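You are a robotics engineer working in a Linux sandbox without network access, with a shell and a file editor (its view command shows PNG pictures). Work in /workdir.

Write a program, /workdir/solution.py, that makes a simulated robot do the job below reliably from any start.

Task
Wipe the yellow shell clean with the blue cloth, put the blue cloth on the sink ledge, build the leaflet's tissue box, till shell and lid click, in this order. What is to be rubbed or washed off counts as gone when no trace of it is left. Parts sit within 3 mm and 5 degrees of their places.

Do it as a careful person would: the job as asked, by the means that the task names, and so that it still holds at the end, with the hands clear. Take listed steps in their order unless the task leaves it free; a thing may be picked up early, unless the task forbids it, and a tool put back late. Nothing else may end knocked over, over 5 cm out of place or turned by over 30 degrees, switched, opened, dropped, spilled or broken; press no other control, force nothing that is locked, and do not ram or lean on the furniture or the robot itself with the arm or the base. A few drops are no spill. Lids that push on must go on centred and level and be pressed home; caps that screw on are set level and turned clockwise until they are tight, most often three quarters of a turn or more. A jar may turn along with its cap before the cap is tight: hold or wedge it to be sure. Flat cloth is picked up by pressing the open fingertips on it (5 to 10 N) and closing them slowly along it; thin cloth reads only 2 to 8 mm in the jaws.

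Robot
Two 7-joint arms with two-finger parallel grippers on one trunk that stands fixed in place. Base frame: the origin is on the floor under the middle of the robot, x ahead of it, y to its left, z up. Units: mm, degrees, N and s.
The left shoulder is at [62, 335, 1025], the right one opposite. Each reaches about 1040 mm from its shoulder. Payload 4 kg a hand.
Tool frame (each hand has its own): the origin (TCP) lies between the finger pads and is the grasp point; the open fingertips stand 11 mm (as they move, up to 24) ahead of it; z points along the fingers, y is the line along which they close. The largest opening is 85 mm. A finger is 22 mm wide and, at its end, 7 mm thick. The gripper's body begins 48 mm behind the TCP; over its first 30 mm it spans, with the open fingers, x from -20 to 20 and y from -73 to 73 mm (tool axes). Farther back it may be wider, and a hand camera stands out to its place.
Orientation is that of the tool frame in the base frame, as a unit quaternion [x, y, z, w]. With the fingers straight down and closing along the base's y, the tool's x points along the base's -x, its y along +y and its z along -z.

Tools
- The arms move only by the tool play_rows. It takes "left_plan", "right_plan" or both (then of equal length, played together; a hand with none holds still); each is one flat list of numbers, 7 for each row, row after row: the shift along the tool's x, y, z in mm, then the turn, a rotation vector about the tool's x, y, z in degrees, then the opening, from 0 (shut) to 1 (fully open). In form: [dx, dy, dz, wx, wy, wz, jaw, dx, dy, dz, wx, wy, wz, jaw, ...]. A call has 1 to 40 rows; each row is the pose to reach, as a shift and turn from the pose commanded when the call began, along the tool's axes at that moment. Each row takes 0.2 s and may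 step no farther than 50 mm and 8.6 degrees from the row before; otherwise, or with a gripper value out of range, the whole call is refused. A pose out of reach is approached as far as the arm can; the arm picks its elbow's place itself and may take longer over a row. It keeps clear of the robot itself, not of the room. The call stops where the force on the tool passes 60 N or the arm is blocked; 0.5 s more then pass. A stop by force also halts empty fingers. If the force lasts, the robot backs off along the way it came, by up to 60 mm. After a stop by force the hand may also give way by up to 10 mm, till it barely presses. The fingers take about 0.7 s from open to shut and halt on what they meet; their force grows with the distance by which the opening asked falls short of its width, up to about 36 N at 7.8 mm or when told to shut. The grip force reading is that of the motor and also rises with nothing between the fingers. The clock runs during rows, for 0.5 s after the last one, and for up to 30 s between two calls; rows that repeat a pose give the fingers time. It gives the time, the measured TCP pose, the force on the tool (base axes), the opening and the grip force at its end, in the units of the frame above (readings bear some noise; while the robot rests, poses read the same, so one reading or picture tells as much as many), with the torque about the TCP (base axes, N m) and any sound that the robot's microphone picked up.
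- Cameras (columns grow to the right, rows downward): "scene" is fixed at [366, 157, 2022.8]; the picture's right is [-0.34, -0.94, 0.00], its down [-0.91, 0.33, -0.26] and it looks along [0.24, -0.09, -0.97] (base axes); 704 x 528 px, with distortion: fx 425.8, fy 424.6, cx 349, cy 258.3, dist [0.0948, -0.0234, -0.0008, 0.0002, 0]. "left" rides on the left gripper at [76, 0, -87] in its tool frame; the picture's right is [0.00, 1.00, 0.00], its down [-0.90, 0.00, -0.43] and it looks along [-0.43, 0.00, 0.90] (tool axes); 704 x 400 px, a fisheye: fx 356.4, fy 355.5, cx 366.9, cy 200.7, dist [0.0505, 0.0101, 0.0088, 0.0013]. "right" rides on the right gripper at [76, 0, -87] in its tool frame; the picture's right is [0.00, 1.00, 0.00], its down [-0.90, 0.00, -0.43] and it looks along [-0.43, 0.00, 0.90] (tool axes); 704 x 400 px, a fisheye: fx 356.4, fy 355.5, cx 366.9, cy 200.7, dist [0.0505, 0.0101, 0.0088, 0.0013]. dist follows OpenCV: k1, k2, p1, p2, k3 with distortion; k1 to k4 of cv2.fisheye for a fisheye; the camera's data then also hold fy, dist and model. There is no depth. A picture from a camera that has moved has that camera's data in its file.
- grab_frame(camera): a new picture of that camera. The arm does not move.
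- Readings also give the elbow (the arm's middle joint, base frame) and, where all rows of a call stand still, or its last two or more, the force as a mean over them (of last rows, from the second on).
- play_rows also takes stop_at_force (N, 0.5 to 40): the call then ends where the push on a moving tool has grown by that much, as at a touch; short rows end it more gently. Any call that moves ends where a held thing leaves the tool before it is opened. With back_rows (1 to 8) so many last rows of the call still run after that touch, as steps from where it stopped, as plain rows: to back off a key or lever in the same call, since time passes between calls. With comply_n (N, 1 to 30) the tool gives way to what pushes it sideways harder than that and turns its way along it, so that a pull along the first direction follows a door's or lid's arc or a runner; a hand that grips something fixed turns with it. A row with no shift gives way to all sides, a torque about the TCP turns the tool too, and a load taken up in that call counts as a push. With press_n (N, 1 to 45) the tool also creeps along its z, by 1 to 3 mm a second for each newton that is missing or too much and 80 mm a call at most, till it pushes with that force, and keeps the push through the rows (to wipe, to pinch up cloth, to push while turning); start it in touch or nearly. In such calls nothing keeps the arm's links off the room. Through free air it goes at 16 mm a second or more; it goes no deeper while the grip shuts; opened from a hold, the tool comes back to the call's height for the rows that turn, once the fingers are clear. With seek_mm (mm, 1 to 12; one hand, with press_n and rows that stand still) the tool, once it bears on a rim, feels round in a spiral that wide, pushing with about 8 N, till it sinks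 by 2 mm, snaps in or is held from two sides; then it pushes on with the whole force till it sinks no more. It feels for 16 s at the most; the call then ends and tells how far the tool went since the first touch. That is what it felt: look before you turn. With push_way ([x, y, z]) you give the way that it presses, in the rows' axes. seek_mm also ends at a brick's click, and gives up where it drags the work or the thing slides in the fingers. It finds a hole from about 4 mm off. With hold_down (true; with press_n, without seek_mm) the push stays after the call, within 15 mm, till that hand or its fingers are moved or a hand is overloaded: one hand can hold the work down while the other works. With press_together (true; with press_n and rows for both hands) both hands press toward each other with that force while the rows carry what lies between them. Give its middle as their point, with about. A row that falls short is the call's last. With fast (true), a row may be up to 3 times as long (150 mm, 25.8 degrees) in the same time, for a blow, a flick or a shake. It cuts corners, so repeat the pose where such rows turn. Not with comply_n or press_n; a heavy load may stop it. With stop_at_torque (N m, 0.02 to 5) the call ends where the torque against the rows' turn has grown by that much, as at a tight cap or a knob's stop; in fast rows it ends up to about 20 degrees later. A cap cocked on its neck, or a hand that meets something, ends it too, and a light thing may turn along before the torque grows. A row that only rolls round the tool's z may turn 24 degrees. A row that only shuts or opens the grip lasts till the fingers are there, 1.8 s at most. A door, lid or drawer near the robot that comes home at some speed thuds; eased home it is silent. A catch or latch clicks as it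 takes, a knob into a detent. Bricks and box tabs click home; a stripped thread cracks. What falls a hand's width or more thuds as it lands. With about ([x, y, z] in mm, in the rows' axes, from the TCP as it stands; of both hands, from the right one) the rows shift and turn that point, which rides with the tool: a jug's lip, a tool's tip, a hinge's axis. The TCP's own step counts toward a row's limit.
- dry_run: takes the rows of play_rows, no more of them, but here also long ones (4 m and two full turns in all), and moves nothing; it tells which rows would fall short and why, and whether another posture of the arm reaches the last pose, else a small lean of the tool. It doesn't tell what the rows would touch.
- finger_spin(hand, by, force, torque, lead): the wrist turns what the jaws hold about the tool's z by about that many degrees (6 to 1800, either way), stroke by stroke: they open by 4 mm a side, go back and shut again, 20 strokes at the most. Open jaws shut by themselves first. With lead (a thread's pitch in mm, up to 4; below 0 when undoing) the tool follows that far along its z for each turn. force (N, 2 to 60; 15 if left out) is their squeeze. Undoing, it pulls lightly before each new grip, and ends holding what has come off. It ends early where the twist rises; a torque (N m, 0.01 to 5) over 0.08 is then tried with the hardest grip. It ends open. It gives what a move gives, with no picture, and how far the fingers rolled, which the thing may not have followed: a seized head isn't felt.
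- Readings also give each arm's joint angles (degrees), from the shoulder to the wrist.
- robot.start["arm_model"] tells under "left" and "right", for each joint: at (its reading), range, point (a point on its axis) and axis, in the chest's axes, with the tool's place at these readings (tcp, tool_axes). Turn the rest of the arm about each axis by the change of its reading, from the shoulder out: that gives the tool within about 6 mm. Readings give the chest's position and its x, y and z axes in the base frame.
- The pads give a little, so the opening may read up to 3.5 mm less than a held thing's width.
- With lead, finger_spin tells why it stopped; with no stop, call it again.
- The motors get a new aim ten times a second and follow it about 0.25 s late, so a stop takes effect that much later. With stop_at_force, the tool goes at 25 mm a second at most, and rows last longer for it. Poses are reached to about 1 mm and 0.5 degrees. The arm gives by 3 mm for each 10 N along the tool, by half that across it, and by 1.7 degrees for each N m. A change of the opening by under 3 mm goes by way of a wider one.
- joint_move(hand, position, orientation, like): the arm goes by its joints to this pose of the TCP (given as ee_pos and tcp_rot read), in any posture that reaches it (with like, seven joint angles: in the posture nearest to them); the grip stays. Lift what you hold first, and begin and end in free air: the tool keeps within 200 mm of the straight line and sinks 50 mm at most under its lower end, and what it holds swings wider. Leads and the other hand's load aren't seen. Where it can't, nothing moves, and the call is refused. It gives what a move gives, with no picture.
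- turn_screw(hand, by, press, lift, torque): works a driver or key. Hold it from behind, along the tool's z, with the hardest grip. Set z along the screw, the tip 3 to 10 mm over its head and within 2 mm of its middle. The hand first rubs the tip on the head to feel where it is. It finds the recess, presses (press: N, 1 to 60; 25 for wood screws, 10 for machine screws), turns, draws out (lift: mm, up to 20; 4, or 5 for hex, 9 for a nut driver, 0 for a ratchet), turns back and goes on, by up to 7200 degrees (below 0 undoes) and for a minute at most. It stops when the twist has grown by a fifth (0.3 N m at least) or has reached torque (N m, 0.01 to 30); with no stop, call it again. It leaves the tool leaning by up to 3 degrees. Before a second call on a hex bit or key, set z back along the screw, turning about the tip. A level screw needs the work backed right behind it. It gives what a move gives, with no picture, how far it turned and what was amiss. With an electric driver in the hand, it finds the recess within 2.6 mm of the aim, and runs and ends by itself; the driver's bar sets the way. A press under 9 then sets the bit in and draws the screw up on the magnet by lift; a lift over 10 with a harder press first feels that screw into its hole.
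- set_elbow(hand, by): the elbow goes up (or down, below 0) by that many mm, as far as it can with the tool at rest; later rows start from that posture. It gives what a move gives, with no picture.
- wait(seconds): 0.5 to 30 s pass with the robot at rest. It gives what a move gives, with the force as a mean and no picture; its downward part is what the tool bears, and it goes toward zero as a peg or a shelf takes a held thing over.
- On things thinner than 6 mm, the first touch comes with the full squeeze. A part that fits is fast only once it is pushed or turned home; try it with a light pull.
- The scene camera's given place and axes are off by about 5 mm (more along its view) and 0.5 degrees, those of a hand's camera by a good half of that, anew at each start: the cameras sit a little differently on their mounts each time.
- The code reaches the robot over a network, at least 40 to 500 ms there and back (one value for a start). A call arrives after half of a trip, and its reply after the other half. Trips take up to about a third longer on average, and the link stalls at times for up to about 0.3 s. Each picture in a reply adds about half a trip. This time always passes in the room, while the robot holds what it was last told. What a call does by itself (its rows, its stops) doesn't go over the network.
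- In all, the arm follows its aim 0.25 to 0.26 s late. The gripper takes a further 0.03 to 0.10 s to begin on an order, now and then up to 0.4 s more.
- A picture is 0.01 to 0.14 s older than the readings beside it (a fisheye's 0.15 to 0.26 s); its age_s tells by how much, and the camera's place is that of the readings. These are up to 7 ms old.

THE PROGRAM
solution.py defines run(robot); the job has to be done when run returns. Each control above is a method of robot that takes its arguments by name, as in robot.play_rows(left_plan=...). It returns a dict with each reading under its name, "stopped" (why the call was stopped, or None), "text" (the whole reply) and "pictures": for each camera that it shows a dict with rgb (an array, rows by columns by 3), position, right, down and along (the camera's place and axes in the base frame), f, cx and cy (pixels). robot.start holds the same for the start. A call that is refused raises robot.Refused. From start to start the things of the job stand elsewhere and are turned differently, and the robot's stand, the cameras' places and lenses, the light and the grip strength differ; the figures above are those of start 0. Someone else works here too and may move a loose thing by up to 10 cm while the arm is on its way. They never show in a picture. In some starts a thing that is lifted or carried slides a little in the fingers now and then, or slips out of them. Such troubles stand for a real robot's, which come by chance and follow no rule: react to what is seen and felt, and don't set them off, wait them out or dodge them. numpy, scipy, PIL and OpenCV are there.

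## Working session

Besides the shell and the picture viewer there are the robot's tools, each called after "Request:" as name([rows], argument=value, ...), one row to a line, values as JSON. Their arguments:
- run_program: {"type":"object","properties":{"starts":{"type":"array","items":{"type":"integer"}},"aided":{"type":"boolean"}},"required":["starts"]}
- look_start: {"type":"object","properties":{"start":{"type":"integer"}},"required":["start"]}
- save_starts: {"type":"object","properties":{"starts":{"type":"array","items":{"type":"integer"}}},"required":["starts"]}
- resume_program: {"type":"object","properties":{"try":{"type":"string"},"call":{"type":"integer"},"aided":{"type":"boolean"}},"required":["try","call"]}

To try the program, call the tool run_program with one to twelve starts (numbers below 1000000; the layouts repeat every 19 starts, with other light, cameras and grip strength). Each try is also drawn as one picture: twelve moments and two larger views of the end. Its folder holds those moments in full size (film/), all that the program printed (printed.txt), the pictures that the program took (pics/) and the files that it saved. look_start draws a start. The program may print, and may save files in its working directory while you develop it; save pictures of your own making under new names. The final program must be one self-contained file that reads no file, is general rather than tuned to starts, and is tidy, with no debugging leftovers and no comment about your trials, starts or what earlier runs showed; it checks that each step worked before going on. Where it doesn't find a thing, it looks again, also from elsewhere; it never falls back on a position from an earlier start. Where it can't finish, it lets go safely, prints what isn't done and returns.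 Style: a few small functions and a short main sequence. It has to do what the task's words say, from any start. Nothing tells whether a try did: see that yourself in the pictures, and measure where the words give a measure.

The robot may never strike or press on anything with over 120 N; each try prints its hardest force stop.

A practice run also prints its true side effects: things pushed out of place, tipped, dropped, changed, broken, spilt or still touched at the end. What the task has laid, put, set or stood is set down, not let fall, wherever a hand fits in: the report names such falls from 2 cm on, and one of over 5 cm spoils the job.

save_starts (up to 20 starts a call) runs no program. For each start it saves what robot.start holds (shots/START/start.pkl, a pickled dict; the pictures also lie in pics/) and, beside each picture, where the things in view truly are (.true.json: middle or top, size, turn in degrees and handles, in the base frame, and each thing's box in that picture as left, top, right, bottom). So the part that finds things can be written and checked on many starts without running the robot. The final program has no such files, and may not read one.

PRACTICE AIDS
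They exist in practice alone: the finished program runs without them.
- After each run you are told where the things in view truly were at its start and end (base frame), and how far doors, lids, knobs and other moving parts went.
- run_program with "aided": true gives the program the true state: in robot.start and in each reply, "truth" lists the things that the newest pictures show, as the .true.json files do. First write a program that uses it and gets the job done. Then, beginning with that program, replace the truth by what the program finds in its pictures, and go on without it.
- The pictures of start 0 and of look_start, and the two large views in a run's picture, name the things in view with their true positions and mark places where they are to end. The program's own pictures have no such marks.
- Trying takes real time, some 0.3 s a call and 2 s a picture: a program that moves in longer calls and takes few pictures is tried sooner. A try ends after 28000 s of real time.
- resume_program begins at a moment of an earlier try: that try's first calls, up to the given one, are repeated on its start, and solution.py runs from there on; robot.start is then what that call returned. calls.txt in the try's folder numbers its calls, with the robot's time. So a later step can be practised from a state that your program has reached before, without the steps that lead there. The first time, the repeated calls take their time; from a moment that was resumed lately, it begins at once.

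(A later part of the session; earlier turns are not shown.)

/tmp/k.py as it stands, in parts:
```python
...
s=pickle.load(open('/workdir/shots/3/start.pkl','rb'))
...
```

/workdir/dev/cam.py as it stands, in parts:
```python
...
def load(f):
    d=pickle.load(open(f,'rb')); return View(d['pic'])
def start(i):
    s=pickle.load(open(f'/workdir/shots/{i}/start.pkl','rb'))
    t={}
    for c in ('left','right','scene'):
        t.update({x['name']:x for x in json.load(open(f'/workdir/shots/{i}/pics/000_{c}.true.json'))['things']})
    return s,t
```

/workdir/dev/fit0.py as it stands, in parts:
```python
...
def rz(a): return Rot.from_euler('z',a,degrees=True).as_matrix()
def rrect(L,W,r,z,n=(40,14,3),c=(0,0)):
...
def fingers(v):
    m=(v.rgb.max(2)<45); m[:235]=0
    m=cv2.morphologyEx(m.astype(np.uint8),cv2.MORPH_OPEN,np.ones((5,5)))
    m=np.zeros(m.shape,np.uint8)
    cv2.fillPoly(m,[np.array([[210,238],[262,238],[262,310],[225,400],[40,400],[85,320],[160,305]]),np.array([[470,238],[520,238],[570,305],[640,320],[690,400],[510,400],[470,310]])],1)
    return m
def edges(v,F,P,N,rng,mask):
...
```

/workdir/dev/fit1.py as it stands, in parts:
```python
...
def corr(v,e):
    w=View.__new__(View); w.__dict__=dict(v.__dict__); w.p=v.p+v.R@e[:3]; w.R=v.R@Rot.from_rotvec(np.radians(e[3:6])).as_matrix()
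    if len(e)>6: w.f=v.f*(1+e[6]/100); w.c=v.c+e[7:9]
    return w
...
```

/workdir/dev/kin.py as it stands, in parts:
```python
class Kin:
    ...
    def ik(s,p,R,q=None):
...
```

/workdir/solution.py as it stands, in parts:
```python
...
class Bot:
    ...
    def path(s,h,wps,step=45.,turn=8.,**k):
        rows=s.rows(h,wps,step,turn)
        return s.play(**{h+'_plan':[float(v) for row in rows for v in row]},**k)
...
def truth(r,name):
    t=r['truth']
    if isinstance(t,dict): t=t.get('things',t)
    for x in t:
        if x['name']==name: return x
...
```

Request:
run_program(starts=[9,11,15], aided=true)

```text
start 9: the program ran to its end; ended at 79 s after 68 calls; force stops 0; side effects: none; picture: runs/004_start9/film.png
truly, at the start (base frame, mm): blue cloth middle [394.0, -403.0, 856.0], its own corners [[345.0, -290.0, 851.0], [347.0, -308.0, 860.0], [361.0, -293.0, 857.0], [359.0, -298.0, 855.0]], 27% lying open; yellow shell middle [493.0, -109.0, 889.0], turned -75.0 degrees; sink ledge top [387.0, -435.0, 850.0], turned -90.0 degrees; green box base middle [511.0, 101.0, 859.0], turned -173.0 degrees; slim tissue pack middle [457.0, 253.0, 876.0], turned 76.0 degrees; steel press frame middle [410.0, 490.0, 880.0], turned -90.0 degrees; green divider middle [465.0, 363.0, 894.0], turned -90.0 degrees; toothpick pot middle [623.0, -159.0, 897.0], turned -17.0 degrees; quilted lid middle [508.0, 490.0, 879.0], turned -90.0 degrees
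truly, at the end (base frame, mm): blue cloth middle [394.0, -403.0, 856.0], its own corners [[345.0, -290.0, 851.0], [347.0, -308.0, 860.0], [361.0, -293.0, 857.0], [359.0, -298.0, 855.0]], 27% lying open; yellow shell middle [493.0, -109.0, 889.0], turned -75.0 degrees; sink ledge top [387.0, -435.0, 850.0], turned -90.0 degrees; green box base middle [511.0, 101.0, 859.0], turned -173.0 degrees; slim tissue pack middle [457.0, 253.0, 876.0], turned 76.0 degrees; steel press frame middle [410.0, 490.0, 880.0], turned -90.0 degrees; green divider middle [465.0, 363.0, 894.0], turned -90.0 degrees; toothpick pot middle [623.0, -159.0, 897.0], turned -17.0 degrees; quilted lid middle [508.0, 490.0, 879.0], turned -90.0 degrees; tissue box leaflet middle [850.0, 194.0, 983.0], turned -89.0 degrees; pine parts board middle [510.0, 455.0, 861.0], turned -90.0 degrees
4 -0.26] [39.8, 15.7, 1.9, 109.5, 24.9, 37.6, -55.5]
w t 38.2 [ 0.86 -0.1  -0.63] [0.34 0.04 0.07] [39.8, 15.8, 1.9, 109.5, 24.9, 37.6, -55.6]
back5 t 41.2 [ 0.36  0.   -0.43] [-0.27 -0.18  0.17] [39.9, 15.4, 2.2, 110.1, 24.6, 36.6, -55.7]
w t 43.0 [ 0.26  0.2  -0.43] [-0.14 -0.18  0.09] [39.8, 15.4, 2.2, 110.1, 24.7, 36.7, -55.6]
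corr t 43.9 [ 0.26  0.3  -0.53] [-0.14 -0.18  0.09] [39.8, 15.4, 2.2, 110.1, 24.7, 36.7, -55.6]
corr t 44.7 [-0.04 -1.4  -0.23] [0.09 0.4  0.14] [39.7, 15.8, 1.9, 109.2, 24.0, 37.8, -54.9]
corr t 45.5 [-0.54 -0.5   0.57] [ 0.32 -0.07 -0.4 ] [39.9, 15.4, 2.0, 109.7, 24.6, 37.3, -55.0]
corr t 46.4 [ 0.46  0.2  -0.43] [-0.14 -0.18  0.09] [39.8, 15.4, 2.2, 110.0, 24.6, 36.7, -55.6]
step 0.3 t 47.2 [ 0.46  0.1  -0.23] [-0.14 -0.18  0.09] [39.8, 15.4, 2.2, 110.0, 24.6, 36.7, -55.6]
step 0.3 t 48.0 [ 0.46  0.1  -0.23] [-0.14 -0.18  0.09] [39.8, 15.4, 2.2, 110.0, 24.6, 36.7, -55.6]
step 0.3 t 48.8 [ 0.46  0.1  -0.23] [-0.14 -0.18  0.09] [39.8, 15.4, 2.2, 110.0, 24.6, 36.7, -55.6]
step 0.3 t 49.6 [ 0.46  0.1  -0.23] [-0.14 -0.18  0.09] [39.8, 15.4, 2.2, 110.0, 24.6, 36.7, -55.6]
step 0.3 t 50.4 [ 0.66 -1.   -0.13] [-0.14 -0.18  0.09] [39.9, 15.5, 2.2, 109.9, 24.6, 36.8, -55.6]
step 0.3 t 51.2 [ 0.76 -0.9  -0.23] [-0.14 -0.18  0.09] [39.9, 15.5, 2.2, 109.9, 24.7, 36.8, -55.6]
step -0.3 t 52.0 [ 0.76 -0.9  -0.13] [-0.14 -0.18  0.09] [39.9, 15.5, 2.2, 109.9, 24.7, 36.8, -55.6]
step -0.3 t 52.8 [ 1.76 -0.6  -1.33] [-0.14 -0.18  0.09] [39.8, 15.7, 2.2, 109.9, 24.7, 36.6, -55.6]
step -0.3 t 53.6 [ 1.66 -0.6  -1.23] [-0.14 -0.18  0.09] [39.8, 15.7, 2.2, 109.9, 24.7, 36.6, -55.6]
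step -0.3 t 54.4 [0.46 0.   0.17] [-0.14 -0.18  0.09] [39.8, 15.4, 2.2, 110.0, 24.6, 36.7, -55.6]
step -0.3 t 55.2 [ 1.36  0.3  -1.33] [-0.14 -0.18  0.09] [39.7, 15.6, 2.2, 110.0, 24.6, 36.5, -55.5]
step -0.3 t 56.0 [ 1.46  0.5  -0.03] [-0.14 -0.18  0.09] [39.7, 15.5, 2.2, 109.9, 24.6, 36.7, -55.4]
step -0.3 t 56.9 [ 0.36  0.9  -0.23] [-0.14 -0.18  0.09] [39.7, 15.3, 2.2, 110.2, 24.6, 36.6, -55.5]
v t 61.3 [0.82 0.51 0.37] [-0.1   0.09  0.2 ] [-29.6, 36.5, -61.9, 97.6, 14.4, 49.0, 48.9]
v t 67.7 [ 0.22 -0.31 -0.33] [ 0.11 -0.05 -0.32] [53.8, 41.6, 22.7, 67.6, 7.9, 84.1, -116.3]
v t 71.7 [-1.51  0.16 -0.13] [-0.08 -0.12  0.15] [52.3, 14.8, 11.6, 90.7, 21.2, 63.8, -69.2]
v t 74.6 [-1.59  1.09 -0.3 ] [-0.21  0.37 -0.01] [46.9, 27.0, 13.4, 89.0, 9.3, 61.3, -79.4]
v t 79.2 [ 1.33 -0.32 -1.3 ] [-0.13 -0.07  0.19] [23.5, 39.0, -9.7, 62.5, 6.8, 83.9, 7.5]
wall 565.6016380786896

start 11: the program ran to its end; ended at 80 s after 68 calls; force stops 0; side effects: none; picture: runs/004_start11/film.png
truly, at the start (base frame, mm): blue cloth middle [394.0, -403.0, 856.0], its own corners [[345.0, -290.0, 851.0], [347.0, -308.0, 860.0], [361.0, -293.0, 857.0], [359.0, -298.0, 855.0]], 27% lying open; yellow shell middle [445.0, -183.0, 889.0], turned 74.0 degrees; sink ledge top [387.0, -435.0, 850.0], turned -90.0 degrees; green box base middle [563.0, 34.0, 859.0], turned -4.0 degrees; slim tissue pack middle [609.0, 217.0, 876.0], turned -48.0 degrees; steel press frame middle [410.0, 490.0, 880.0], turned -90.0 degrees; green divider middle [465.0, 363.0, 894.0], turned -90.0 degrees; toothpick pot middle [566.0, -182.0, 897.0], turned 179.0 degrees; quilted lid middle [508.0, 490.0, 879.0], turned -90.0 degrees; pine parts board middle [510.0, 455.0, 861.0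], turned -90.0 degrees
truly, at the end (base frame, mm): blue cloth middle [394.0, -403.0, 856.0], its own corners [[345.0, -290.0, 851.0], [347.0, -308.0, 860.0], [361.0, -293.0, 857.0], [359.0, -298.0, 855.0]], 27% lying open; yellow shell middle [445.0, -183.0, 889.0], turned 74.0 degrees; sink ledge top [387.0, -435.0, 850.0], turned -90.0 degrees; green box base middle [563.0, 34.0, 859.0], turned -4.0 degrees; slim tissue pack middle [609.0, 217.0, 876.0], turned -48.0 degrees; steel press frame middle [410.0, 490.0, 880.0], turned -90.0 degrees; green divider middle [465.0, 363.0, 894.0], turned -90.0 degrees; toothpick pot middle [566.0, -182.0, 897.0], turned 179.0 degrees; quilted lid middle [508.0, 490.0, 879.0], turned -90.0 degrees; tissue box leaflet middle [868.0, 202.0, 983.0], turned -85.0 degrees; tissue middle [942.0, -129.0, 955.0], its own corners [[916.0, -61.0, 929.0], [945.0, -167.0, 927.0], [934.0, -184.0, 1025.0], [955.0, -64.0, 972.0]], 24% lying open; tissue box lid middle [942.0, -132.0, 954.0], turned -90.0 degrees; tissue box middle [942.0, -132.0, 903.0], turned -90.0 degrees
1, 42.6, -54.9]
back4 t 38.3 [-0.14  0.5  -0.13] [-0.05 -0.18  0.22] [43.1, 25.1, 3.2, 94.9, 22.1, 42.6, -54.7]
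w t 40.0 [-0.34  0.4   0.27] [-0.07 -0.07  0.34] [43.1, 25.1, 3.2, 94.9, 22.0, 42.6, -54.8]
back5 t 43.0 [ 0.96  0.3  -0.23] [0.09 0.18 0.14] [42.8, 25.3, 3.3, 94.4, 21.4, 43.0, -53.7]
w t 44.7 [ 0.66  0.4  -0.33] [0.11 0.18 0.02] [42.8, 25.3, 3.2, 94.5, 21.4, 43.0, -53.7]
corr t 45.7 [-0.14  0.1  -0.23] [-0.11 -0.18 -0.02] [43.2, 25.1, 3.4, 95.1, 21.7, 42.2, -54.3]
corr t 46.4 [ 0.76 -0.5   0.57] [0.11 0.18 0.02] [42.9, 25.3, 3.2, 94.3, 21.4, 43.1, -53.8]
corr t 47.2 [-0.94  0.6   0.07] [-0.11 -0.18 -0.02] [43.2, 24.9, 3.4, 95.2, 21.7, 42.2, -54.3]
corr t 48.0 [ 0.26 -0.3   0.37] [ 0.14  0.18 -0.09] [43.0, 25.3, 3.2, 94.4, 21.4, 43.1, -53.8]
step 0.3 t 48.7 [ 0.06 -0.1   0.07] [0.11 0.18 0.02] [43.0, 25.3, 3.2, 94.4, 21.4, 43.1, -53.8]
step 0.3 t 49.5 [ 0.06 -0.1  -0.73] [0.11 0.18 0.02] [43.0, 25.4, 3.2, 94.5, 21.4, 43.0, -53.8]
step 0.3 t 50.3 [ 0.16 -1.7  -0.73] [0.11 0.18 0.02] [43.1, 25.5, 3.2, 94.3, 21.4, 43.1, -54.0]
step 0.3 t 51.0 [ 0.16 -1.5  -0.83] [0.11 0.18 0.02] [43.1, 25.5, 3.2, 94.3, 21.4, 43.1, -53.9]
step 0.3 t 51.8 [ 0.16 -1.5  -0.73] [0.11 0.18 0.02] [43.1, 25.5, 3.2, 94.3, 21.4, 43.1, -53.9]
step 0.3 t 52.5 [ 0.16 -1.5  -0.73] [0.11 0.18 0.02] [43.1, 25.5, 3.2, 94.3, 21.4, 43.1, -53.9]
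step -0.3 t 53.3 [ 0.16 -1.5  -0.73] [0.11 0.18 0.02] [43.1, 25.5, 3.2, 94.3, 21.4, 43.1, -53.9]
step -0.3 t 54.1 [ 0.76 -0.5  -0.93] [0.11 0.18 0.02] [42.9, 25.5, 3.2, 94.3, 21.4, 43.0, -53.8]
step -0.3 t 54.8 [ 0.66 -0.6  -0.83] [0.11 0.18 0.02] [43.0, 25.5, 3.2, 94.3, 21.4, 43.0, -53.8]
step -0.3 t 55.6 [ 0.66 -0.6  -0.83] [0.11 0.18 0.02] [43.0, 25.5, 3.2, 94.3, 21.4, 43.0, -53.8]
step -0.3 t 56.4 [ 1.16 -0.   -0.83] [0.22 0.18 0.05] [42.9, 25.5, 3.2, 94.3, 21.4, 43.0, -53.7]
step -0.3 t 57.1 [ 1.36  0.3  -0.83] [0.11 0.18 0.02] [42.8, 25.5, 3.2, 94.3, 21.4, 43.0, -53.7]
step -0.3 t 57.9 [ 1.36  0.3  -0.83] [0.11 0.18 0.02] [42.8, 25.5, 3.2, 94.3, 21.4, 43.0, -53.7]
v t 62.3 [-0.98  0.11  0.27] [-0.36  0.1  -0.05] [-11.2, 38.3, -46.5, 85.1, 7.9, 51.2, 51.0]
v t 68.9 [-0.58 -0.51 -0.63] [ 0.42 -0.11 -0.16] [50.3, 55.4, 21.6, 39.0, 5.1, 99.0, -115.4]
v t 72.7 [1.09 1.26 1.27] [-0.15  0.09  0.27] [51.1, 26.4, 10.8, 73.3, 18.3, 69.5, -66.9]
v t 75.6 [-0.59 -1.11 -0.1 ] [ 0.05 -0.02 -0.02] [46.8, 37.9, 12.1, 69.8, 7.7, 69.8, -79.9]
v t 80.0 [ 1.03  0.18 -0.6 ] [-0.18 -0.18 -0.02] [28.5, 52.9, -10.1, 35.0, 8.5, 97.3, 5.8]
wall 570.7197642326355

start 15: the program ran to its end; ended at 85 s after 68 calls; force stops 0; side effects: none; picture: runs/004_start15/film.png
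truly, at the start (base frame, mm): blue cloth middle [394.0, -503.0, 856.0], its own corners [[345.0, -390.0, 851.0], [347.0, -408.0, 860.0], [361.0, -393.0, 857.0], [359.0, -398.0, 855.0]], 27% lying open; yellow shell middle [667.0, -236.0, 889.0], turned 72.0 degrees; sink ledge top [387.0, -535.0, 850.0], turned -90.0 degrees; green box base middle [486.0, -109.0, 859.0], turned 114.0 degrees; slim tissue pack middle [510.0, 130.0, 876.0], turned 77.0 degrees; steel press frame middle [410.0, 390.0, 880.0], turned -90.0 degrees; green divider middle [465.0, 263.0, 894.0], turned -90.0 degrees; toothpick pot middle [496.0, -298.0, 897.0], turned -155.0 degrees; quilted lid middle [508.0, 390.0, 879.0], turned -90.0 degrees; pine parts board middle [510.0, 355.0, 861.0], turned -90.0 degrees; tissue box leaflet middle [874.0, 114.0, 983.0], turned -96.0 degrees
truly, at the end (base frame, mm): blue cloth middle [394.0, -503.0, 856.0], its own corners [[345.0, -390.0, 851.0], [347.0, -408.0, 860.0], [361.0, -393.0, 857.0], [359.0, -398.0, 855.0]], 27% lying open; yellow shell middle [667.0, -236.0, 889.0], turned 72.0 degrees; sink ledge top [387.0, -535.0, 850.0], turned -90.0 degrees; green box base middle [486.0, -109.0, 859.0], turned 114.0 degrees; slim tissue pack middle [510.0, 130.0, 876.0], turned 77.0 degrees; steel press frame middle [410.0, 390.0, 880.0], turned -90.0 degrees; green divider middle [465.0, 263.0, 894.0], turned -90.0 degrees; toothpick pot middle [496.0, -298.0, 897.0], turned -155.0 degrees; quilted lid middle [508.0, 390.0, 879.0], turned -90.0 degrees; pine parts board middle [510.0, 355.0, 861.0], turned -90.0 degrees; tissue box leaflet middle [874.0, 114.0, 983.0], turned -96.0 degrees; tissue middle [942.0, -229.0, 955.0], its own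 corners [[916.0, -161.0, 929.0], [944.0, -267.0, 927.0], [934.0, -284.0, 1025.0], [955.0, -164.0, 972.0]], 24% lying open; tissue box lid middle [942.0, -232.0, 954.0], turned -91.0 degrees; tissue box middle [942.0, -232.0, 903.0], turned -91.0 degrees
8 -0.05] [40.5, 12.6, 0.8, 113.8, 26.9, 36.9, -59.0]
w t 40.6 [0.46 0.1  0.77] [-0.27 -0.18  0.17] [40.5, 12.6, 0.7, 113.8, 26.9, 36.9, -58.9]
back5 t 44.0 [ 0.26 -0.9   0.27] [-0.52 -0.07  0.24] [40.3, 12.7, 0.6, 113.7, 27.0, 37.1, -58.7]
w t 45.9 [ 0.36 -0.9   0.07] [-0.52 -0.07  0.24] [40.3, 12.7, 0.6, 113.7, 27.0, 37.1, -58.8]
corr t 47.1 [-0.04  0.3   0.27] [0.2  0.04 0.16] [39.8, 12.5, 0.4, 113.9, 26.2, 36.6, -58.2]
corr t 47.9 [0.06 0.4  0.17] [ 0.19  0.04 -0.31] [40.1, 12.6, 0.5, 113.7, 26.4, 36.9, -58.9]
corr t 48.8 [0.16 0.5  0.17] [-0.14  0.29  0.09] [39.9, 12.8, 0.3, 113.4, 26.1, 37.2, -58.1]
corr t 49.6 [-0.04 -0.8  -0.93] [-0.02 -0.29  0.11] [40.3, 12.5, 0.7, 114.3, 27.0, 36.3, -59.1]
step 0.3 t 50.5 [ 0.26 -0.9  -0.83] [-0.   -0.29  0.  ] [40.2, 12.6, 0.7, 114.2, 27.0, 36.4, -59.1]
step 0.3 t 51.4 [-0.44 -1.8  -0.83] [-0.   -0.29  0.  ] [40.2, 12.4, 0.7, 114.4, 27.0, 36.3, -59.1]
step 0.3 t 52.2 [-0.34 -1.7  -0.73] [-0.   -0.29  0.  ] [40.2, 12.4, 0.7, 114.4, 27.0, 36.3, -59.1]
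step 0.3 t 53.1 [-0.34 -1.7  -0.83] [-0.   -0.29  0.  ] [40.2, 12.4, 0.7, 114.4, 27.0, 36.3, -59.1]
step 0.3 t 53.9 [-0.84 -2.5  -0.83] [-0.   -0.29  0.  ] [40.2, 12.3, 0.7, 114.5, 27.0, 36.2, -59.1]
step 0.3 t 54.8 [-0.84 -2.5  -0.83] [-0.   -0.29  0.  ] [40.2, 12.3, 0.7, 114.5, 27.0, 36.2, -59.1]
step -0.3 t 55.6 [-0.84 -2.5  -0.93] [-0.   -0.29  0.  ] [40.2, 12.3, 0.7, 114.5, 27.0, 36.2, -59.1]
step -0.3 t 56.5 [-0.84 -2.5  -0.93] [-0.   -0.29  0.  ] [40.2, 12.3, 0.7, 114.5, 27.0, 36.2, -59.1]
step -0.3 t 57.4 [-0.84 -2.5  -0.93] [-0.   -0.29  0.  ] [40.2, 12.3, 0.7, 114.5, 27.0, 36.2, -59.1]
step -0.3 t 58.2 [-0.34 -1.5  -0.73] [-0.   -0.29  0.  ] [40.2, 12.5, 0.7, 114.4, 27.0, 36.3, -59.1]
step -0.3 t 59.1 [-0.34 -1.6  -0.73] [-0.   -0.29  0.  ] [40.2, 12.4, 0.7, 114.4, 27.0, 36.3, -59.1]
step -0.3 t 60.0 [-0.34 -1.6  -0.73] [-0.   -0.29  0.  ] [40.2, 12.4, 0.7, 114.4, 27.0, 36.3, -59.1]
step -0.3 t 60.9 [-1.24 -1.   -0.83] [-0.   -0.29  0.  ] [40.4, 12.4, 0.7, 114.4, 27.1, 36.3, -59.3]
v t 65.4 [0.82 1.31 0.47] [ 0.08  0.05 -0.04] [52.2, 37.9, 16.0, 73.1, 12.0, 82.5, -121.3]
v t 72.3 [ 0.42 -0.91  0.97] [-0.1  -0.37 -0.31] [-32.7, 32.7, -62.1, 102.8, 10.5, 46.4, 51.9]
v t 76.5 [ 1.49  0.16 -1.73] [0.19 0.15 0.34] [-5.6, 5.4, -39.0, 103.9, 11.3, 47.9, -18.0]
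v t 79.7 [-1.59  0.09  0.8 ] [-0.36  0.21 -0.3 ] [-5.8, 20.3, -39.6, 105.0, 14.9, 45.4, 0.2]
v t 84.5 [-0.47 -0.72  0.1 ] [-0.12 -0.08  0.45] [9.7, 31.1, -18.1, 77.6, 4.9, 74.7, -66.4]
wall 575.4770481586456
```

```bash
cd /workdir/runs; ls; grep wall */printed.txt; cut -c1-130 004*/printed.txt
```

```text
002_start0
003_start9
004_start11
004_start15
004_start9
004_start11/printed.txt:wall 439.42342877388
004_start11/printed.txt:wall 570.7197642326355
004_start15/printed.txt:wall 440.2107107639313
004_start15/printed.txt:wall 575.4770481586456
004_start9/printed.txt:wall 439.4268937110901
004_start9/printed.txt:wall 565.6016380786896
wall 439.42342877388
arrive t 17.6 [ 1.66 -1.7  -0.33] [0.11 0.04 0.02] [42.4, 25.5, 2.3, 94.2, 22.2, 43.0, -54.5]
w t 18.7 [ 1.46 -1.3  -0.13] [0.   0.04 0.  ] [42.3, 25.5, 2.3, 94.3, 22.1, 43.0, -54.4]
w t 20.2 [ 1.46 -1.3  -0.23] [0.   0.04 0.  ] [42.3, 25.5, 2.3, 94.3, 22.1, 43.0, -54.4]
back0 t 21.9 [-0.24  1.2   0.67] [-0.16 -0.29  0.2 ] [42.6, 24.9, 2.7, 95.2, 22.3, 42.3, -54.8]
w t 23.6 [-0.14  0.5   0.87] [-0.14 -0.07  0.09] [42.5, 25.0, 2.6, 94.9, 22.2, 42.6, -54.6]
back1 t 25.2 [ 0.36 -0.4  -1.73] [0.09 0.29 0.14] [42.4, 25.5, 2.5, 94.4, 21.8, 43.0, -54.2]
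w t 26.9 [ 0.46  0.3  -1.53] [0.09 0.18 0.14] [42.5, 25.4, 2.7, 94.6, 22.0, 42.8, -54.4]
back2 t 28.6 [-1.84  1.2  -2.03] [ 0.05  0.18 -0.22] [42.6, 25.2, 2.6, 95.1, 22.0, 42.6, -54.2]
w t 30.3 [-2.14  0.7  -1.63] [-0.04  0.18 -0.36] [42.5, 25.1, 2.6, 95.2, 22.0, 42.4, -54.1]
back3 t 33.4 [-1.24 -1.9  -0.23] [-0.14 -0.18  0.09] [43.1, 25.2, 2.9, 94.9, 22.1, 42.5, -54.9]
w t 35.1 [-1.44 -2.3   0.37] [-0.14 -0.18  0.09] [43.1, 25.1, 2.9, 94.9, 22.1, 42.6, -54.9]
back4 t 38.3 [-0.14  0.5  -0.13] [-0.05 -0.18  0.22] [43.1, 25.1, 3.2, 94.9, 22.1, 42.6, -54.7]
w t 40.0 [-0.34  0.4   0.27] [-0.07 -0.07  0.34] [43.1, 25.1, 3.2, 94.9, 22.0, 42.6, -54.8]
back5 t 43.0 [ 0.96  0.3  -0.23] [0.09 0.18 0.14] [42.8, 25.3, 3.3, 94.4, 21.4, 43.0, -53.7]
w t 44.7 [ 0.66  0.4  -0.33] [0.11 0.18 0.02] [42.8, 25.3, 3.2, 94.5, 21.4, 43.0, -53.7]
corr t 45.7 [-0.14  0.1  -0.23] [-0.11 -0.18 -0.02] [43.2, 25.1, 3.4, 95.1, 21.7, 42.2, -54.3]
corr t 46.4 [ 0.76 -0.5   0.57] [0.11 0.18 0.02] [42.9, 25.3, 3.2, 94.3, 21.4, 43.1, -53.8]
corr t 47.2 [-0.94  0.6   0.07] [-0.11 -0.18 -0.02] [43.2, 24.9, 3.4, 95.2, 21.7, 42.2, -54.3]
corr t 48.0 [ 0.26 -0.3   0.37] [ 0.14  0.18 -0.09] [43.0, 25.3, 3.2, 94.4, 21.4, 43.1, -53.8]
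step 0.3 t 48.7 [ 0.06 -0.1   0.07] [0.11 0.18 0.02] [43.0, 25.3, 3.2, 94.4, 21.4, 43.1, -53.8]
step 0.3 t 49.5 [ 0.06 -0.1  -0.73] [0.11 0.18 0.02] [43.0, 25.4, 3.2, 94.5, 21.4, 43.0, -53.8]
step 0.3 t 50.3 [ 0.16 -1.7  -0.73] [0.11 0.18 0.02] [43.1, 25.5, 3.2, 94.3, 21.4, 43.1, -54.0]
step 0.3 t 51.0 [ 0.16 -1.5  -0.83] [0.11 0.18 0.02] [43.1, 25.5, 3.2, 94.3, 21.4, 43.1, -53.9]
step 0.3 t 51.8 [ 0.16 -1.5  -0.73] [0.11 0.18 0.02] [43.1, 25.5, 3.2, 94.3, 21.4, 43.1, -53.9]
step 0.3 t 52.5 [ 0.16 -1.5  -0.73] [0.11 0.18 0.02] [43.1, 25.5, 3.2, 94.3, 21.4, 43.1, -53.9]
step -0.3 t 53.3 [ 0.16 -1.5  -0.73] [0.11 0.18 0.02] [43.1, 25.5, 3.2, 94.3, 21.4, 43.1, -53.9]
step -0.3 t 54.1 [ 0.76 -0.5  -0.93] [0.11 0.18 0.02] [42.9, 25.5, 3.2, 94.3, 21.4, 43.0, -53.8]
step -0.3 t 54.8 [ 0.66 -0.6  -0.83] [0.11 0.18 0.02] [43.0, 25.5, 3.2, 94.3, 21.4, 43.0, -53.8]
step -0.3 t 55.6 [ 0.66 -0.6  -0.83] [0.11 0.18 0.02] [43.0, 25.5, 3.2, 94.3, 21.4, 43.0, -53.8]
step -0.3 t 56.4 [ 1.16 -0.   -0.83] [0.22 0.18 0.05] [42.9, 25.5, 3.2, 94.3, 21.4, 43.0, -53.7]
step -0.3 t 57.1 [ 1.36  0.3  -0.83] [0.11 0.18 0.02] [42.8, 25.5, 3.2, 94.3, 21.4, 43.0, -53.7]
step -0.3 t 57.9 [ 1.36  0.3  -0.83] [0.11 0.18 0.02] [42.8, 25.5, 3.2, 94.3, 21.4, 43.0, -53.7]
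v t 62.3 [-0.98  0.11  0.27] [-0.36  0.1  -0.05] [-11.2, 38.3, -46.5, 85.1, 7.9, 51.2, 51.0]
v t 68.9 [-0.58 -0.51 -0.63] [ 0.42 -0.11 -0.16] [50.3, 55.4, 21.6, 39.0, 5.1, 99.0, -115.4]
v t 72.7 [1.09 1.26 1.27] [-0.15  0.09  0.27] [51.1, 26.4, 10.8, 73.3, 18.3, 69.5, -66.9]
v t 75.6 [-0.59 -1.11 -0.1 ] [ 0.05 -0.02 -0.02] [46.8, 37.9, 12.1, 69.8, 7.7, 69.8, -79.9]
v t 80.0 [ 1.03  0.18 -0.6 ] [-0.18 -0.18 -0.02] [28.5, 52.9, -10.1, 35.0, 8.5, 97.3, 5.8]
wall 570.7197642326355
wall 440.2107107639313
arrive t 16.9 [0.36 1.1  2.17] [ 0.14  0.18 -0.09] [40.3, 12.6, 0.8, 113.3, 25.8, 37.4, -58.1]
w t 18.1 [-0.04  0.9   2.07] [ 0.14  0.18 -0.09] [40.2, 12.5, 0.7, 113.4, 25.7, 37.3, -58.0]
w t 19.8 [-0.04  0.8   1.97] [ 0.14  0.18 -0.09] [40.2, 12.5, 0.7, 113.4, 25.7, 37.3, -58.0]
back0 t 21.8 [-0.74 -0.3  -0.13] [-0.14 -0.41  0.09] [41.2, 12.4, 1.5, 114.3, 27.2, 36.4, -59.4]
w t 23.7 [-0.24 -0.1  -0.33] [-0.14 -0.29  0.09] [41.0, 12.6, 1.3, 114.1, 26.9, 36.6, -59.1]
back1 t 25.8 [ 0.16  0.3  -0.33] [-0.04 -0.07 -0.36] [41.0, 12.7, 1.4, 113.7, 26.4, 37.0, -59.0]
w t 27.7 [-0.34  0.7  -0.23] [-0.04 -0.07 -0.36] [41.1, 12.7, 1.4, 113.8, 26.6, 36.9, -59.2]
back2 t 29.7 [ 0.76 -1.    1.27] [ 0.09 -0.07  0.14] [40.3, 12.3, 1.1, 113.9, 26.1, 36.5, -57.9]
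w t 31.7 [ 0.86 -1.5   0.87] [-0.02 -0.07  0.11] [40.4, 12.4, 1.2, 114.0, 26.2, 36.6, -58.1]
back3 t 33.7 [ 2.06  1.1  -0.83] [-0.24  0.18 -0.52] [40.8, 13.2, 1.1, 113.1, 26.5, 37.5, -59.1]
w t 35.6 [ 1.86  1.5  -0.33] [-0.12  0.04 -0.5 ] [40.7, 13.1, 1.0, 113.2, 26.4, 37.3, -59.0]
back4 t 38.7 [0.46 0.1  0.97] [-0.22 -0.18 -0.05] [40.5, 12.6, 0.8, 113.8, 26.9, 36.9, -59.0]
w t 40.6 [0.46 0.1  0.77] [-0.27 -0.18  0.17] [40.5, 12.6, 0.7, 113.8, 26.9, 36.9, -58.9]
back5 t 44.0 [ 0.26 -0.9   0.27] [-0.52 -0.07  0.24] [40.3, 12.7, 0.6, 113.7, 27.0, 37.1, -58.7]
w t 45.9 [ 0.36 -0.9   0.07] [-0.52 -0.07  0.24] [40.3, 12.7, 0.6, 113.7, 27.0, 37.1, -58.8]
corr t 47.1 [-0.04  0.3   0.27] [0.2  0.04 0.16] [39.8, 12.5, 0.4, 113.9, 26.2, 36.6, -58.2]
corr t 47.9 [0.06 0.4  0.17] [ 0.19  0.04 -0.31] [40.1, 12.6, 0.5, 113.7, 26.4, 36.9, -58.9]
corr t 48.8 [0.16 0.5  0.17] [-0.14  0.29  0.09] [39.9, 12.8, 0.3, 113.4, 26.1, 37.2, -58.1]
corr t 49.6 [-0.04 -0.8  -0.93] [-0.02 -0.29  0.11] [40.3, 12.5, 0.7, 114.3, 27.0, 36.3, -59.1]
step 0.3 t 50.5 [ 0.26 -0.9  -0.83] [-0.   -0.29  0.  ] [40.2, 12.6, 0.7, 114.2, 27.0, 36.4, -59.1]
step 0.3 t 51.4 [-0.44 -1.8  -0.83] [-0.   -0.29  0.  ] [40.2, 12.4, 0.7, 114.4, 27.0, 36.3, -59.1]
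step 0.3 t 52.2 [-0.34 -1.7  -0.73] [-0.   -0.29  0.  ] [40.2, 12.4, 0.7, 114.4, 27.0, 36.3, -59.1]
step 0.3 t 53.1 [-0.34 -1.7  -0.83] [-0.   -0.29  0.  ] [40.2, 12.4, 0.7, 114.4, 27.0, 36.3, -59.1]
step 0.3 t 53.9 [-0.84 -2.5  -0.83] [-0.   -0.29  0.  ] [40.2, 12.3, 0.7, 114.5, 27.0, 36.2, -59.1]
step 0.3 t 54.8 [-0.84 -2.5  -0.83] [-0.   -0.29  0.  ] [40.2, 12.3, 0.7, 114.5, 27.0, 36.2, -59.1]
step -0.3 t 55.6 [-0.84 -2.5  -0.93] [-0.   -0.29  0.  ] [40.2, 12.3, 0.7, 114.5, 27.0, 36.2, -59.1]
step -0.3 t 56.5 [-0.84 -2.5  -0.93] [-0.   -0.29  0.  ] [40.2, 12.3, 0.7, 114.5, 27.0, 36.2, -59.1]
step -0.3 t 57.4 [-0.84 -2.5  -0.93] [-0.   -0.29  0.  ] [40.2, 12.3, 0.7, 114.5, 27.0, 36.2, -59.1]
step -0.3 t 58.2 [-0.34 -1.5  -0.73] [-0.   -0.29  0.  ] [40.2, 12.5, 0.7, 114.4, 27.0, 36.3, -59.1]
step -0.3 t 59.1 [-0.34 -1.6  -0.73] [-0.   -0.29  0.  ] [40.2, 12.4, 0.7, 114.4, 27.0, 36.3, -59.1]
step -0.3 t 60.0 [-0.34 -1.6  -0.73] [-0.   -0.29  0.  ] [40.2, 12.4, 0.7, 114.4, 27.0, 36.3, -59.1]
step -0.3 t 60.9 [-1.24 -1.   -0.83] [-0.   -0.29  0.  ] [40.4, 12.4, 0.7, 114.4, 27.1, 36.3, -59.3]
v t 65.4 [0.82 1.31 0.47] [ 0.08  0.05 -0.04] [52.2, 37.9, 16.0, 73.1, 12.0, 82.5, -121.3]
v t 72.3 [ 0.42 -0.91  0.97] [-0.1  -0.37 -0.31] [-32.7, 32.7, -62.1, 102.8, 10.5, 46.4, 51.9]
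v t 76.5 [ 1.49  0.16 -1.73] [0.19 0.15 0.34] [-5.6, 5.4, -39.0, 103.9, 11.3, 47.9, -18.0]
v t 79.7 [-1.59  0.09  0.8 ] [-0.36  0.21 -0.3 ] [-5.8, 20.3, -39.6, 105.0, 14.9, 45.4, 0.2]
v t 84.5 [-0.47 -0.72  0.1 ] [-0.12 -0.08  0.45] [9.7, 31.1, -18.1, 77.6, 4.9, 74.7, -66.4]
wall 575.4770481586456
wall 439.4268937110901
arrive t 17.1 [ 2.06 -1.3   1.87] [ 0.14 -0.07 -0.09] [39.6, 15.7, 1.8, 109.2, 24.6, 37.7, -55.2]
w t 18.1 [ 2.06 -1.1   1.97] [ 0.14 -0.07 -0.09] [39.6, 15.6, 1.8, 109.2, 24.5, 37.6, -55.1]
w t 19.8 [ 2.06 -1.2   1.87] [ 0.14 -0.07 -0.09] [39.6, 15.6, 1.8, 109.2, 24.5, 37.6, -55.1]
back0 t 21.5 [-2.04 -1.7   0.37] [ 0.14 -0.29 -0.09] [40.4, 15.3, 2.2, 110.1, 25.2, 37.0, -56.2]
w t 23.3 [-2.24 -2.3   0.27] [ 0.05 -0.07 -0.22] [40.4, 15.4, 2.1, 109.9, 25.0, 37.3, -56.0]
back1 t 25.1 [ 3.66  1.9  -3.73] [0.12 0.51 0.5 ] [39.2, 16.2, 2.1, 109.3, 23.8, 37.2, -54.5]
w t 26.8 [ 3.46  1.9  -3.23] [0.04 0.29 0.36] [39.3, 16.0, 2.2, 109.5, 24.0, 36.9, -54.7]
back2 t 28.6 [-1.14  1.6  -0.33] [ 0.39  0.04 -0.15] [39.8, 15.4, 2.0, 110.0, 24.7, 37.3, -55.3]
w t 30.4 [-1.14  1.5  -0.33] [ 0.36  0.04 -0.04] [39.8, 15.4, 2.1, 110.0, 24.8, 37.3, -55.4]
back3 t 32.1 [-0.04  1.1   1.37] [-0.25 -0.07  0.06] [39.4, 15.1, 1.9, 110.1, 24.4, 36.8, -55.1]
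w t 33.9 [0.16 0.8  0.97] [-0.25 -0.07  0.06] [39.5, 15.3, 1.9, 109.9, 24.5, 37.0, -55.3]
back4 t 36.5 [ 0.76 -0.3  -0.33] [ 0.41  0.04 -0.26] [39.8, 15.7, 1.9, 109.5, 24.9, 37.6, -55.5]
w t 38.2 [ 0.86 -0.1  -0.63] [0.34 0.04 0.07] [39.8, 15.8, 1.9, 109.5, 24.9, 37.6, -55.6]
back5 t 41.2 [ 0.36  0.   -0.43] [-0.27 -0.18  0.17] [39.9, 15.4, 2.2, 110.1, 24.6, 36.6, -55.7]
w t 43.0 [ 0.26  0.2  -0.43] [-0.14 -0.18  0.09] [39.8, 15.4, 2.2, 110.1, 24.7, 36.7, -55.6]
corr t 43.9 [ 0.26  0.3  -0.53] [-0.14 -0.18  0.09] [39.8, 15.4, 2.2, 110.1, 24.7, 36.7, -55.6]
corr t 44.7 [-0.04 -1.4  -0.23] [0.09 0.4  0.14] [39.7, 15.8, 1.9, 109.2, 24.0, 37.8, -54.9]
corr t 45.5 [-0.54 -0.5   0.57] [ 0.32 -0.07 -0.4 ] [39.9, 15.4, 2.0, 109.7, 24.6, 37.3, -55.0]
corr t 46.4 [ 0.46  0.2  -0.43] [-0.14 -0.18  0.09] [39.8, 15.4, 2.2, 110.0, 24.6, 36.7, -55.6]
step 0.3 t 47.2 [ 0.46  0.1  -0.23] [-0.14 -0.18  0.09] [39.8, 15.4, 2.2, 110.0, 24.6, 36.7, -55.6]
step 0.3 t 48.0 [ 0.46  0.1  -0.23] [-0.14 -0.18  0.09] [39.8, 15.4, 2.2, 110.0, 24.6, 36.7, -55.6]
step 0.3 t 48.8 [ 0.46  0.1  -0.23] [-0.14 -0.18  0.09] [39.8, 15.4, 2.2, 110.0, 24.6, 36.7, -55.6]
step 0.3 t 49.6 [ 0.46  0.1  -0.23] [-0.14 -0.18  0.09] [39.8, 15.4, 2.2, 110.0, 24.6, 36.7, -55.6]
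step 0.3 t 50.4 [ 0.66 -1.   -0.13] [-0.14 -0.18  0.09] [39.9, 15.5, 2.2, 109.9, 24.6, 36.8, -55.6]
step 0.3 t 51.2 [ 0.76 -0.9  -0.23] [-0.14 -0.18  0.09] [39.9, 15.5, 2.2, 109.9, 24.7, 36.8, -55.6]
step -0.3 t 52.0 [ 0.76 -0.9  -0.13] [-0.14 -0.18  0.09] [39.9, 15.5, 2.2, 109.9, 24.7, 36.8, -55.6]
step -0.3 t 52.8 [ 1.76 -0.6  -1.33] [-0.14 -0.18  0.09] [39.8, 15.7, 2.2, 109.9, 24.7, 36.6, -55.6]
step -0.3 t 53.6 [ 1.66 -0.6  -1.23] [-0.14 -0.18  0.09] [39.8, 15.7, 2.2, 109.9, 24.7, 36.6, -55.6]
step -0.3 t 54.4 [0.46 0.   0.17] [-0.14 -0.18  0.09] [39.8, 15.4, 2.2, 110.0, 24.6, 36.7, -55.6]
step -0.3 t 55.2 [ 1.36  0.3  -1.33] [-0.14 -0.18  0.09] [39.7, 15.6, 2.2, 110.0, 24.6, 36.5, -55.5]
step -0.3 t 56.0 [ 1.46  0.5  -0.03] [-0.14 -0.18  0.09] [39.7, 15.5, 2.2, 109.9, 24.6, 36.7, -55.4]
step -0.3 t 56.9 [ 0.36  0.9  -0.23] [-0.14 -0.18  0.09] [39.7, 15.3, 2.2, 110.2, 24.6, 36.6, -55.5]
v t 61.3 [0.82 0.51 0.37] [-0.1   0.09  0.2 ] [-29.6, 36.5, -61.9, 97.6, 14.4, 49.0, 48.9]
v t 67.7 [ 0.22 -0.31 -0.33] [ 0.11 -0.05 -0.32] [53.8, 41.6, 22.7, 67.6, 7.9, 84.1, -116.3]
v t 71.7 [-1.51  0.16 -0.13] [-0.08 -0.12  0.15] [52.3, 14.8, 11.6, 90.7, 21.2, 63.8, -69.2]
v t 74.6 [-1.59  1.09 -0.3 ] [-0.21  0.37 -0.01] [46.9, 27.0, 13.4, 89.0, 9.3, 61.3, -79.4]
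v t 79.2 [ 1.33 -0.32 -1.3 ] [-0.13 -0.07  0.19] [23.5, 39.0, -9.7, 62.5, 6.8, 83.9, 7.5]
wall 565.6016380786896
```

```bash
cd /workdir/dev && cat > fit2.py <<'EOF'
from fit1 import *
for st,x0 in ((9,[511,101,-173]),(11,[563,34,-4]),(15,[486,-109,114])):
  D=f'/workdir/runs/004_start{st}/'
  names=['a0']+['w%d'%i for i in range(6)]+['v%d'%i for i in range(5)]+['q%d'%i for i in range(6)]
  V=[load(D+n+'.pkl') for n in names]
  F=[gaussian_filter(-v.rgb[...,0].astype(float)+.3*v.rgb[...,1],.5) for v in V]
  def model(x):
      P,N=rrect(x[3],x[4],x[5],x[6]); R=rz(x[2]); return P@R.T+[x[0],x[1],850],N@R.T
  x=np.r_[x0,209,81,13,17,np.zeros(9)].astype(float)
  for free in (1e-3,10):
    for rng in (14,10,8,6,4,4,2,2):
        P,N=model(x); O=[]
        for v,f in zip(V,F):
            w=corr(v,x[7:]); q,n,ok=edges(w,f,P,N,rng,fingers(v)); ok&=((w.p-P)*N).sum(1)<0
            O.append((q,n,ok))
        def res(x,split=False):
            P,N=model(x); r=[((corr(v,x[7:]).px(P)-q)*n).sum(1)[ok] for v,(q,n,ok) in zip(V[:12],O)]
            return r if split else np.r_[np.concatenate(r),x[7:10]/20,x[10:13]/2,x[13:]/free]
        x=least_squares(res,x,loss='soft_l1',f_scale=max(.3,rng/6),x_scale='jac').x
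    print(st,x.round(2)); print([round(float(np.median(np.abs(r))),2) for r in res(x,True)])
    out=[]
    for v,(q,n,ok),nm in zip(V,O,names):
        def r1(y):
            P,N=model(np.r_[y,x[3:]]); return ((corr(v,x[7:]).px(P)-q)*n).sum(1)[ok]
        out.append(nm+str((least_squares(r1,x[:3],loss='cauchy',f_scale=.3).x-x[:3]).round(2)))
    if free<1: print('   ',*out)
EOF
python3 fit2.py
```

```text
9 [ 510.43  101.54 -172.92  208.1    80.63   12.49   17.31    1.85    1.52   -1.82    0.07    0.26   -0.6    -0.     -0.     -0.  ]
[0.15, 0.18, 0.15, 0.2, 0.14, 0.15, 0.17, 0.22, 0.1, 0.14, 0.11, 0.11]
    a0[ 0.08 -0.04 -0.01] w0[-0.17 -0.04 -0.  ] w1[-0.11  0.01 -0.01] w2[-0.2   0.03 -0.01] w3[-0.07  0.03 -0.02] w4[-0.02  0.05  0.  ] w5[-0.03 -0.08 -0.01] v0[-0.29 -0.03  0.03] v1[ 0.01 -0.03 -0.01] v2[ 0.07  0.01 -0.01] v3[ 0.04  0.01 -0.02] v4[-0.04 -0.03  0.09] q0[-0.63  0.01 -0.01] q1[1.68 0.34 0.03] q2[-1.24 -0.72 -0.01] q3[0.11 0.69 0.12] q4[-0.24  0.46  0.14] q5[-0.07 -0.64 -0.12]
9 [ 510.4   101.54 -173.    210.44   81.43   12.56   17.64    1.87    1.43   -1.11    0.24    0.07   -0.52   -1.39   -1.12   -1.25]
[0.13, 0.16, 0.16, 0.18, 0.13, 0.14, 0.16, 0.21, 0.11, 0.14, 0.13, 0.12]
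11 [564.17  34.19  -2.99 209.11  81.07  12.77  17.57  -1.74   0.16  -1.52   0.25   0.27  -0.72  -0.     0.    -0.  ]
[0.2, 0.25, 0.22, 0.23, 0.22, 0.21, 0.25, 0.1, 0.17, 0.12, 0.15, 0.17]
    a0[ 0.05 -0.05 -0.01] w0[ 0.04  0.03 -0.02] w1[-0.15 -0.    0.01] w2[-0.22  0.07 -0.01] w3[-0.16 -0.05 -0.03] w4[-0.08  0.09  0.03] w5[-0.09  0.05  0.01] v0[ 0.01 -0.01  0.01] v1[ 0.18  0.05 -0.  ] v2[ 0.02 -0.05 -0.02] v3[-0.06 -0.08 -0.01] v4[ 0.   -0.14  0.08] q0[-1.34 -0.38 -0.05] q1[ 0.4  -0.64 -0.05] q2[ 0.07 -0.15 -0.08] q3[-0.75 -0.82  0.  ] q4[0.7  0.14 0.09] q5[-0.4  -0.25 -0.07]
11 [564.18  34.22  -2.97 211.69  81.95  12.81  17.8   -1.61   0.15  -0.57   0.52   0.47  -0.74  -1.54   1.48  -1.65]
[0.18, 0.27, 0.21, 0.18, 0.23, 0.2, 0.24, 0.11, 0.16, 0.09, 0.08, 0.14]
15 [ 485.18 -109.99  114.43  207.81   80.34   12.78   17.77   -0.83    3.34   -1.6    -0.29    0.05    0.37   -0.     -0.     -0.  ]
[0.55, 0.17, 0.08, 0.1, 0.08, 0.22, 0.08, 0.13, 0.14, 0.15, 0.1, 0.12]
    a0[-0.28 -0.27 -0.  ] w0[ 0.1   0.07 -0.01] w1[ 0.01 -0.   -0.02] w2[-0.06  0.07  0.01] w3[ 0.01  0.01 -0.02] w4[0.12 0.13 0.01] w5[ 0.03 -0.08  0.  ] v0[-0.11  0.07  0.03] v1[ 0.05 -0.17 -0.01] v2[0.08 0.05 0.01] v3[-0.05 -0.    0.01] v4[ 0.04  0.09 -0.04] q0[-0.04  0.46  0.03] q1[-0.56  0.26  0.01] q2[-0.37 -0.69 -0.14] q3[-0.13  0.73  0.13] q4[0.25 0.11 0.09] q5[ 0.04 -0.29 -0.06]
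15 [ 485.17 -110.    114.34  208.85   80.69   12.81   17.8    -0.92    3.33   -0.93    0.06   -0.04    0.46   -0.71   -0.7    -2.21]
[0.56, 0.15, 0.08, 0.11, 0.09, 0.22, 0.07, 0.09, 0.12, 0.15, 0.09, 0.12]
```

```bash
cd /workdir/dev && cat > m0.py <<'EOF'
import pickle, time
import cv2
import numpy as np
from scipy.spatial.transform import Rotation
np.set_printoptions(suppress=True,linewidth=200)

def shift(x=0.0, y=0.0, z=0.0):
    T = np.eye(4); T[:3, 3] = x, y, z
    return T
def turn(x=0.0, y=0.0, z=0.0):
    T = np.eye(4); T[:3, :3] = cv2.Rodrigues(np.radians([x, y, z]))[0]
    return T
def rotvec(T):
    return Rotation.from_matrix(T[:3, :3]).as_rotvec(degrees=True)
inv = np.linalg.inv
DOWN = np.diag([1.0, -1.0, -1.0, 1.0])
def at(x,y,z,yaw=0): return shift(x,y,z)@turn(z=yaw)
def tip(w): return float(np.interp(w,[0,17,35,51,68,85],[24.2,24.3,23.1,20.6,16.8,11]))

class Arm:
    def __init__(s,robot,side):
        s.robot=robot; s.side=side; s.read=robot.start; s.jaw=min(1,s.read[side+'_grip_width']/85); s.kin=Kin(robot.start,side)
        if s.read[side+'_finger_force']>10: s.jaw=0
    def get(s,k): return np.array(s.read[s.side+'_'+k],float)
    @property
    def pose(s):
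        T=shift(*s.get('ee_pos')); T[:3,:3]=Rotation.from_quat(s.get('tcp_rot')).as_matrix(); return T
    def play(s,rows,**o):
        s.read=s.robot.play_rows(**{s.side+'_plan':[float(v) for r in rows for v in r]},**o)
        for l in s.read['text'].split('\n'):
            if ':' not in l[:45] or 'sound' in l or 'heard' in l or 'stopped' in l: print('      >',l[:150])
        return s.read['stopped']
    def follow(s,goals,step=40,swing=8,still=0,**o):
        A=s.pose; path=[]
        for B in goals:
            w=rotvec(inv(A)@B); d=B[:3,3]-A[:3,3]
            n=int(max(np.linalg.norm(d)/step,np.linalg.norm(w)/swing))+1
            path+=[shift(*(d*i/n))@A@turn(*(w*i/n)) for i in range(1,n+1)]; A=B
        path+=[A]*still; ref=s.pose
        for i in range(0,len(path),40):
            part=path[i:i+40]
            if s.play([[*(inv(ref)@T)[:3,3],*rotvec(inv(ref)@T),s.jaw] for T in part],**o): return s.read['stopped']
            ref=part[-1]
    def move(s,T,**o): return s.follow([T],**o)
    def by(s,x=0,y=0,z=0,**o): return s.follow([shift(x,y,z)@s.pose],**o)
    def wait(s,t=.6): s.read=s.robot.wait(seconds=t)
    def grip(s,w,n=1,**o):
        s.jaw=w/85; s.play([[0,0,0,0,0,0,s.jaw]]*n,**o); return float(s.get('grip_width'))
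    def swing(s,T):
        q,ok=s.kin.ik(T[:3,3],T[:3,:3]); assert ok
        s.read=s.robot.joint_move(hand=s.side,position=T[:3,3].tolist(),orientation=Rotation.from_matrix(T[:3,:3]).as_quat().tolist(),like=q.tolist())
    def settle(s,T,tol=.5,n=6):
        for i in range(n):
            d=T[:3,3]-s.pose[:3,3]; w=rotvec(T@inv(s.pose))
            if np.linalg.norm(d[:2])+abs(w[2])*1.5<tol and abs(d[2])<1.5 and np.abs(w).max()<.5: break
            P=s.pose; G=turn(*(w*.7))@P; G[:3,3]=P[:3,3]+.7*d; s.move(G,still=3)
        return i
    def show(s,tag):
        print(tag,'t',s.read['time_s'],s.get('ee_pos'),rotvec(s.pose@DOWN).round(1),'F',s.get('wrist_force'),'M',s.get('moment'),'w',s.get('grip_width'),s.get('finger_force'),'J',s.get('joint angles').round())
    def snap(s,name,cam=None):
        s.wait(); cam=cam or s.side
        r=s.robot.grab_frame(camera=cam); pic=r['pictures'][cam]; s.truth={x['name']:x for x in r.get('truth',[])}
        pickle.dump({'pic':dict(pic),'truth':r.get('truth'),'read':{k:v for k,v in s.read.items() if k not in('pictures','truth')}},open(name+'.pkl','wb'))
        cv2.imwrite(name+'.png',pic['rgb'][...,::-1])
Rot=Rotation
EOF
cat > e4.py <<'EOF'
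def run(robot):
    L,R=Arm(robot,'left'),Arm(robot,'right'); t0=time.time()
    T={x['name']:x for x in robot.start['truth']}
    c=T['yellow shell']; S=at(*c['centre'][:2],850,c['yaw']); C=T['blue cloth']['centre']
    R.swing(at(C[0],C[1],1050)@DOWN)
    G=S@shift(0,34.7,62)@turn(z=180)@DOWN
    L.swing(shift(z=110)@G); L.grip(24); L.move(shift(z=50)@G,still=2); L.move(G,step=10); L.show('at'); L.grip(0); L.show('pinch')
    R.grip(51); R.move(at(C[0],C[1],895)@DOWN); R.by(z=-45,step=3,stop_at_force=3); R.show('touch')
    R.play([[0,0,0,0,0,0,j] for j in np.r_[.6,.6,np.linspace(.6,0,10),0,0]],press_n=8); R.jaw=0; R.show('cloth')
    R.by(z=170,step=30); print('wall',time.time()-t0)
    def W(x,z,gap,tilt=55): return S@shift(x,-36-gap,z)@turn(x=tilt)@turn(z=90)@DOWN@shift(z=-24)
    R.move(W(0,160,70)); R.move(W(0,38,60),step=25); R.snap('w0'); R.show('ready')
    R.move(W(0,38,-5),step=4,stop_at_force=5); R.wait(); R.show('touch'); R.snap('w1'); R.snap('w1l','left'); R.snap('w1s','scene')
    q=(inv(S)@R.pose@shift(z=24))[:3,3]; print(q,'wall',time.time()-t0); gap=-36-q[1]
    n=(R.pose[:3,:3].T@S[:3,1]).tolist()
    for k in range(2):
        q=(inv(S)@R.pose@shift(z=24))[:3,3]; gap=-36-q[1]
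        R.follow([W(x,z,gap) for x,z in ((-50,38),(-50,24),(50,24),(50,42),(-50,42),(0,38))],step=15,press_n=6,push_way=n); R.show('wiped'); L.wait(); L.show('  L')
        print((inv(S)@R.pose@shift(z=24))[:3,3],'wall',time.time()-t0)
        P=R.pose; R.move(W(0,38,90)); R.snap('w%d'%(k+2)); print(R.truth.get('yellow shell'))
        if k==0: R.move(W(0,38,20)); R.move(W(0,38,-5),step=4,stop_at_force=5)
EOF
cat m0.py kin.py e4.py > ../solution.py
```

```text
(no output)
```

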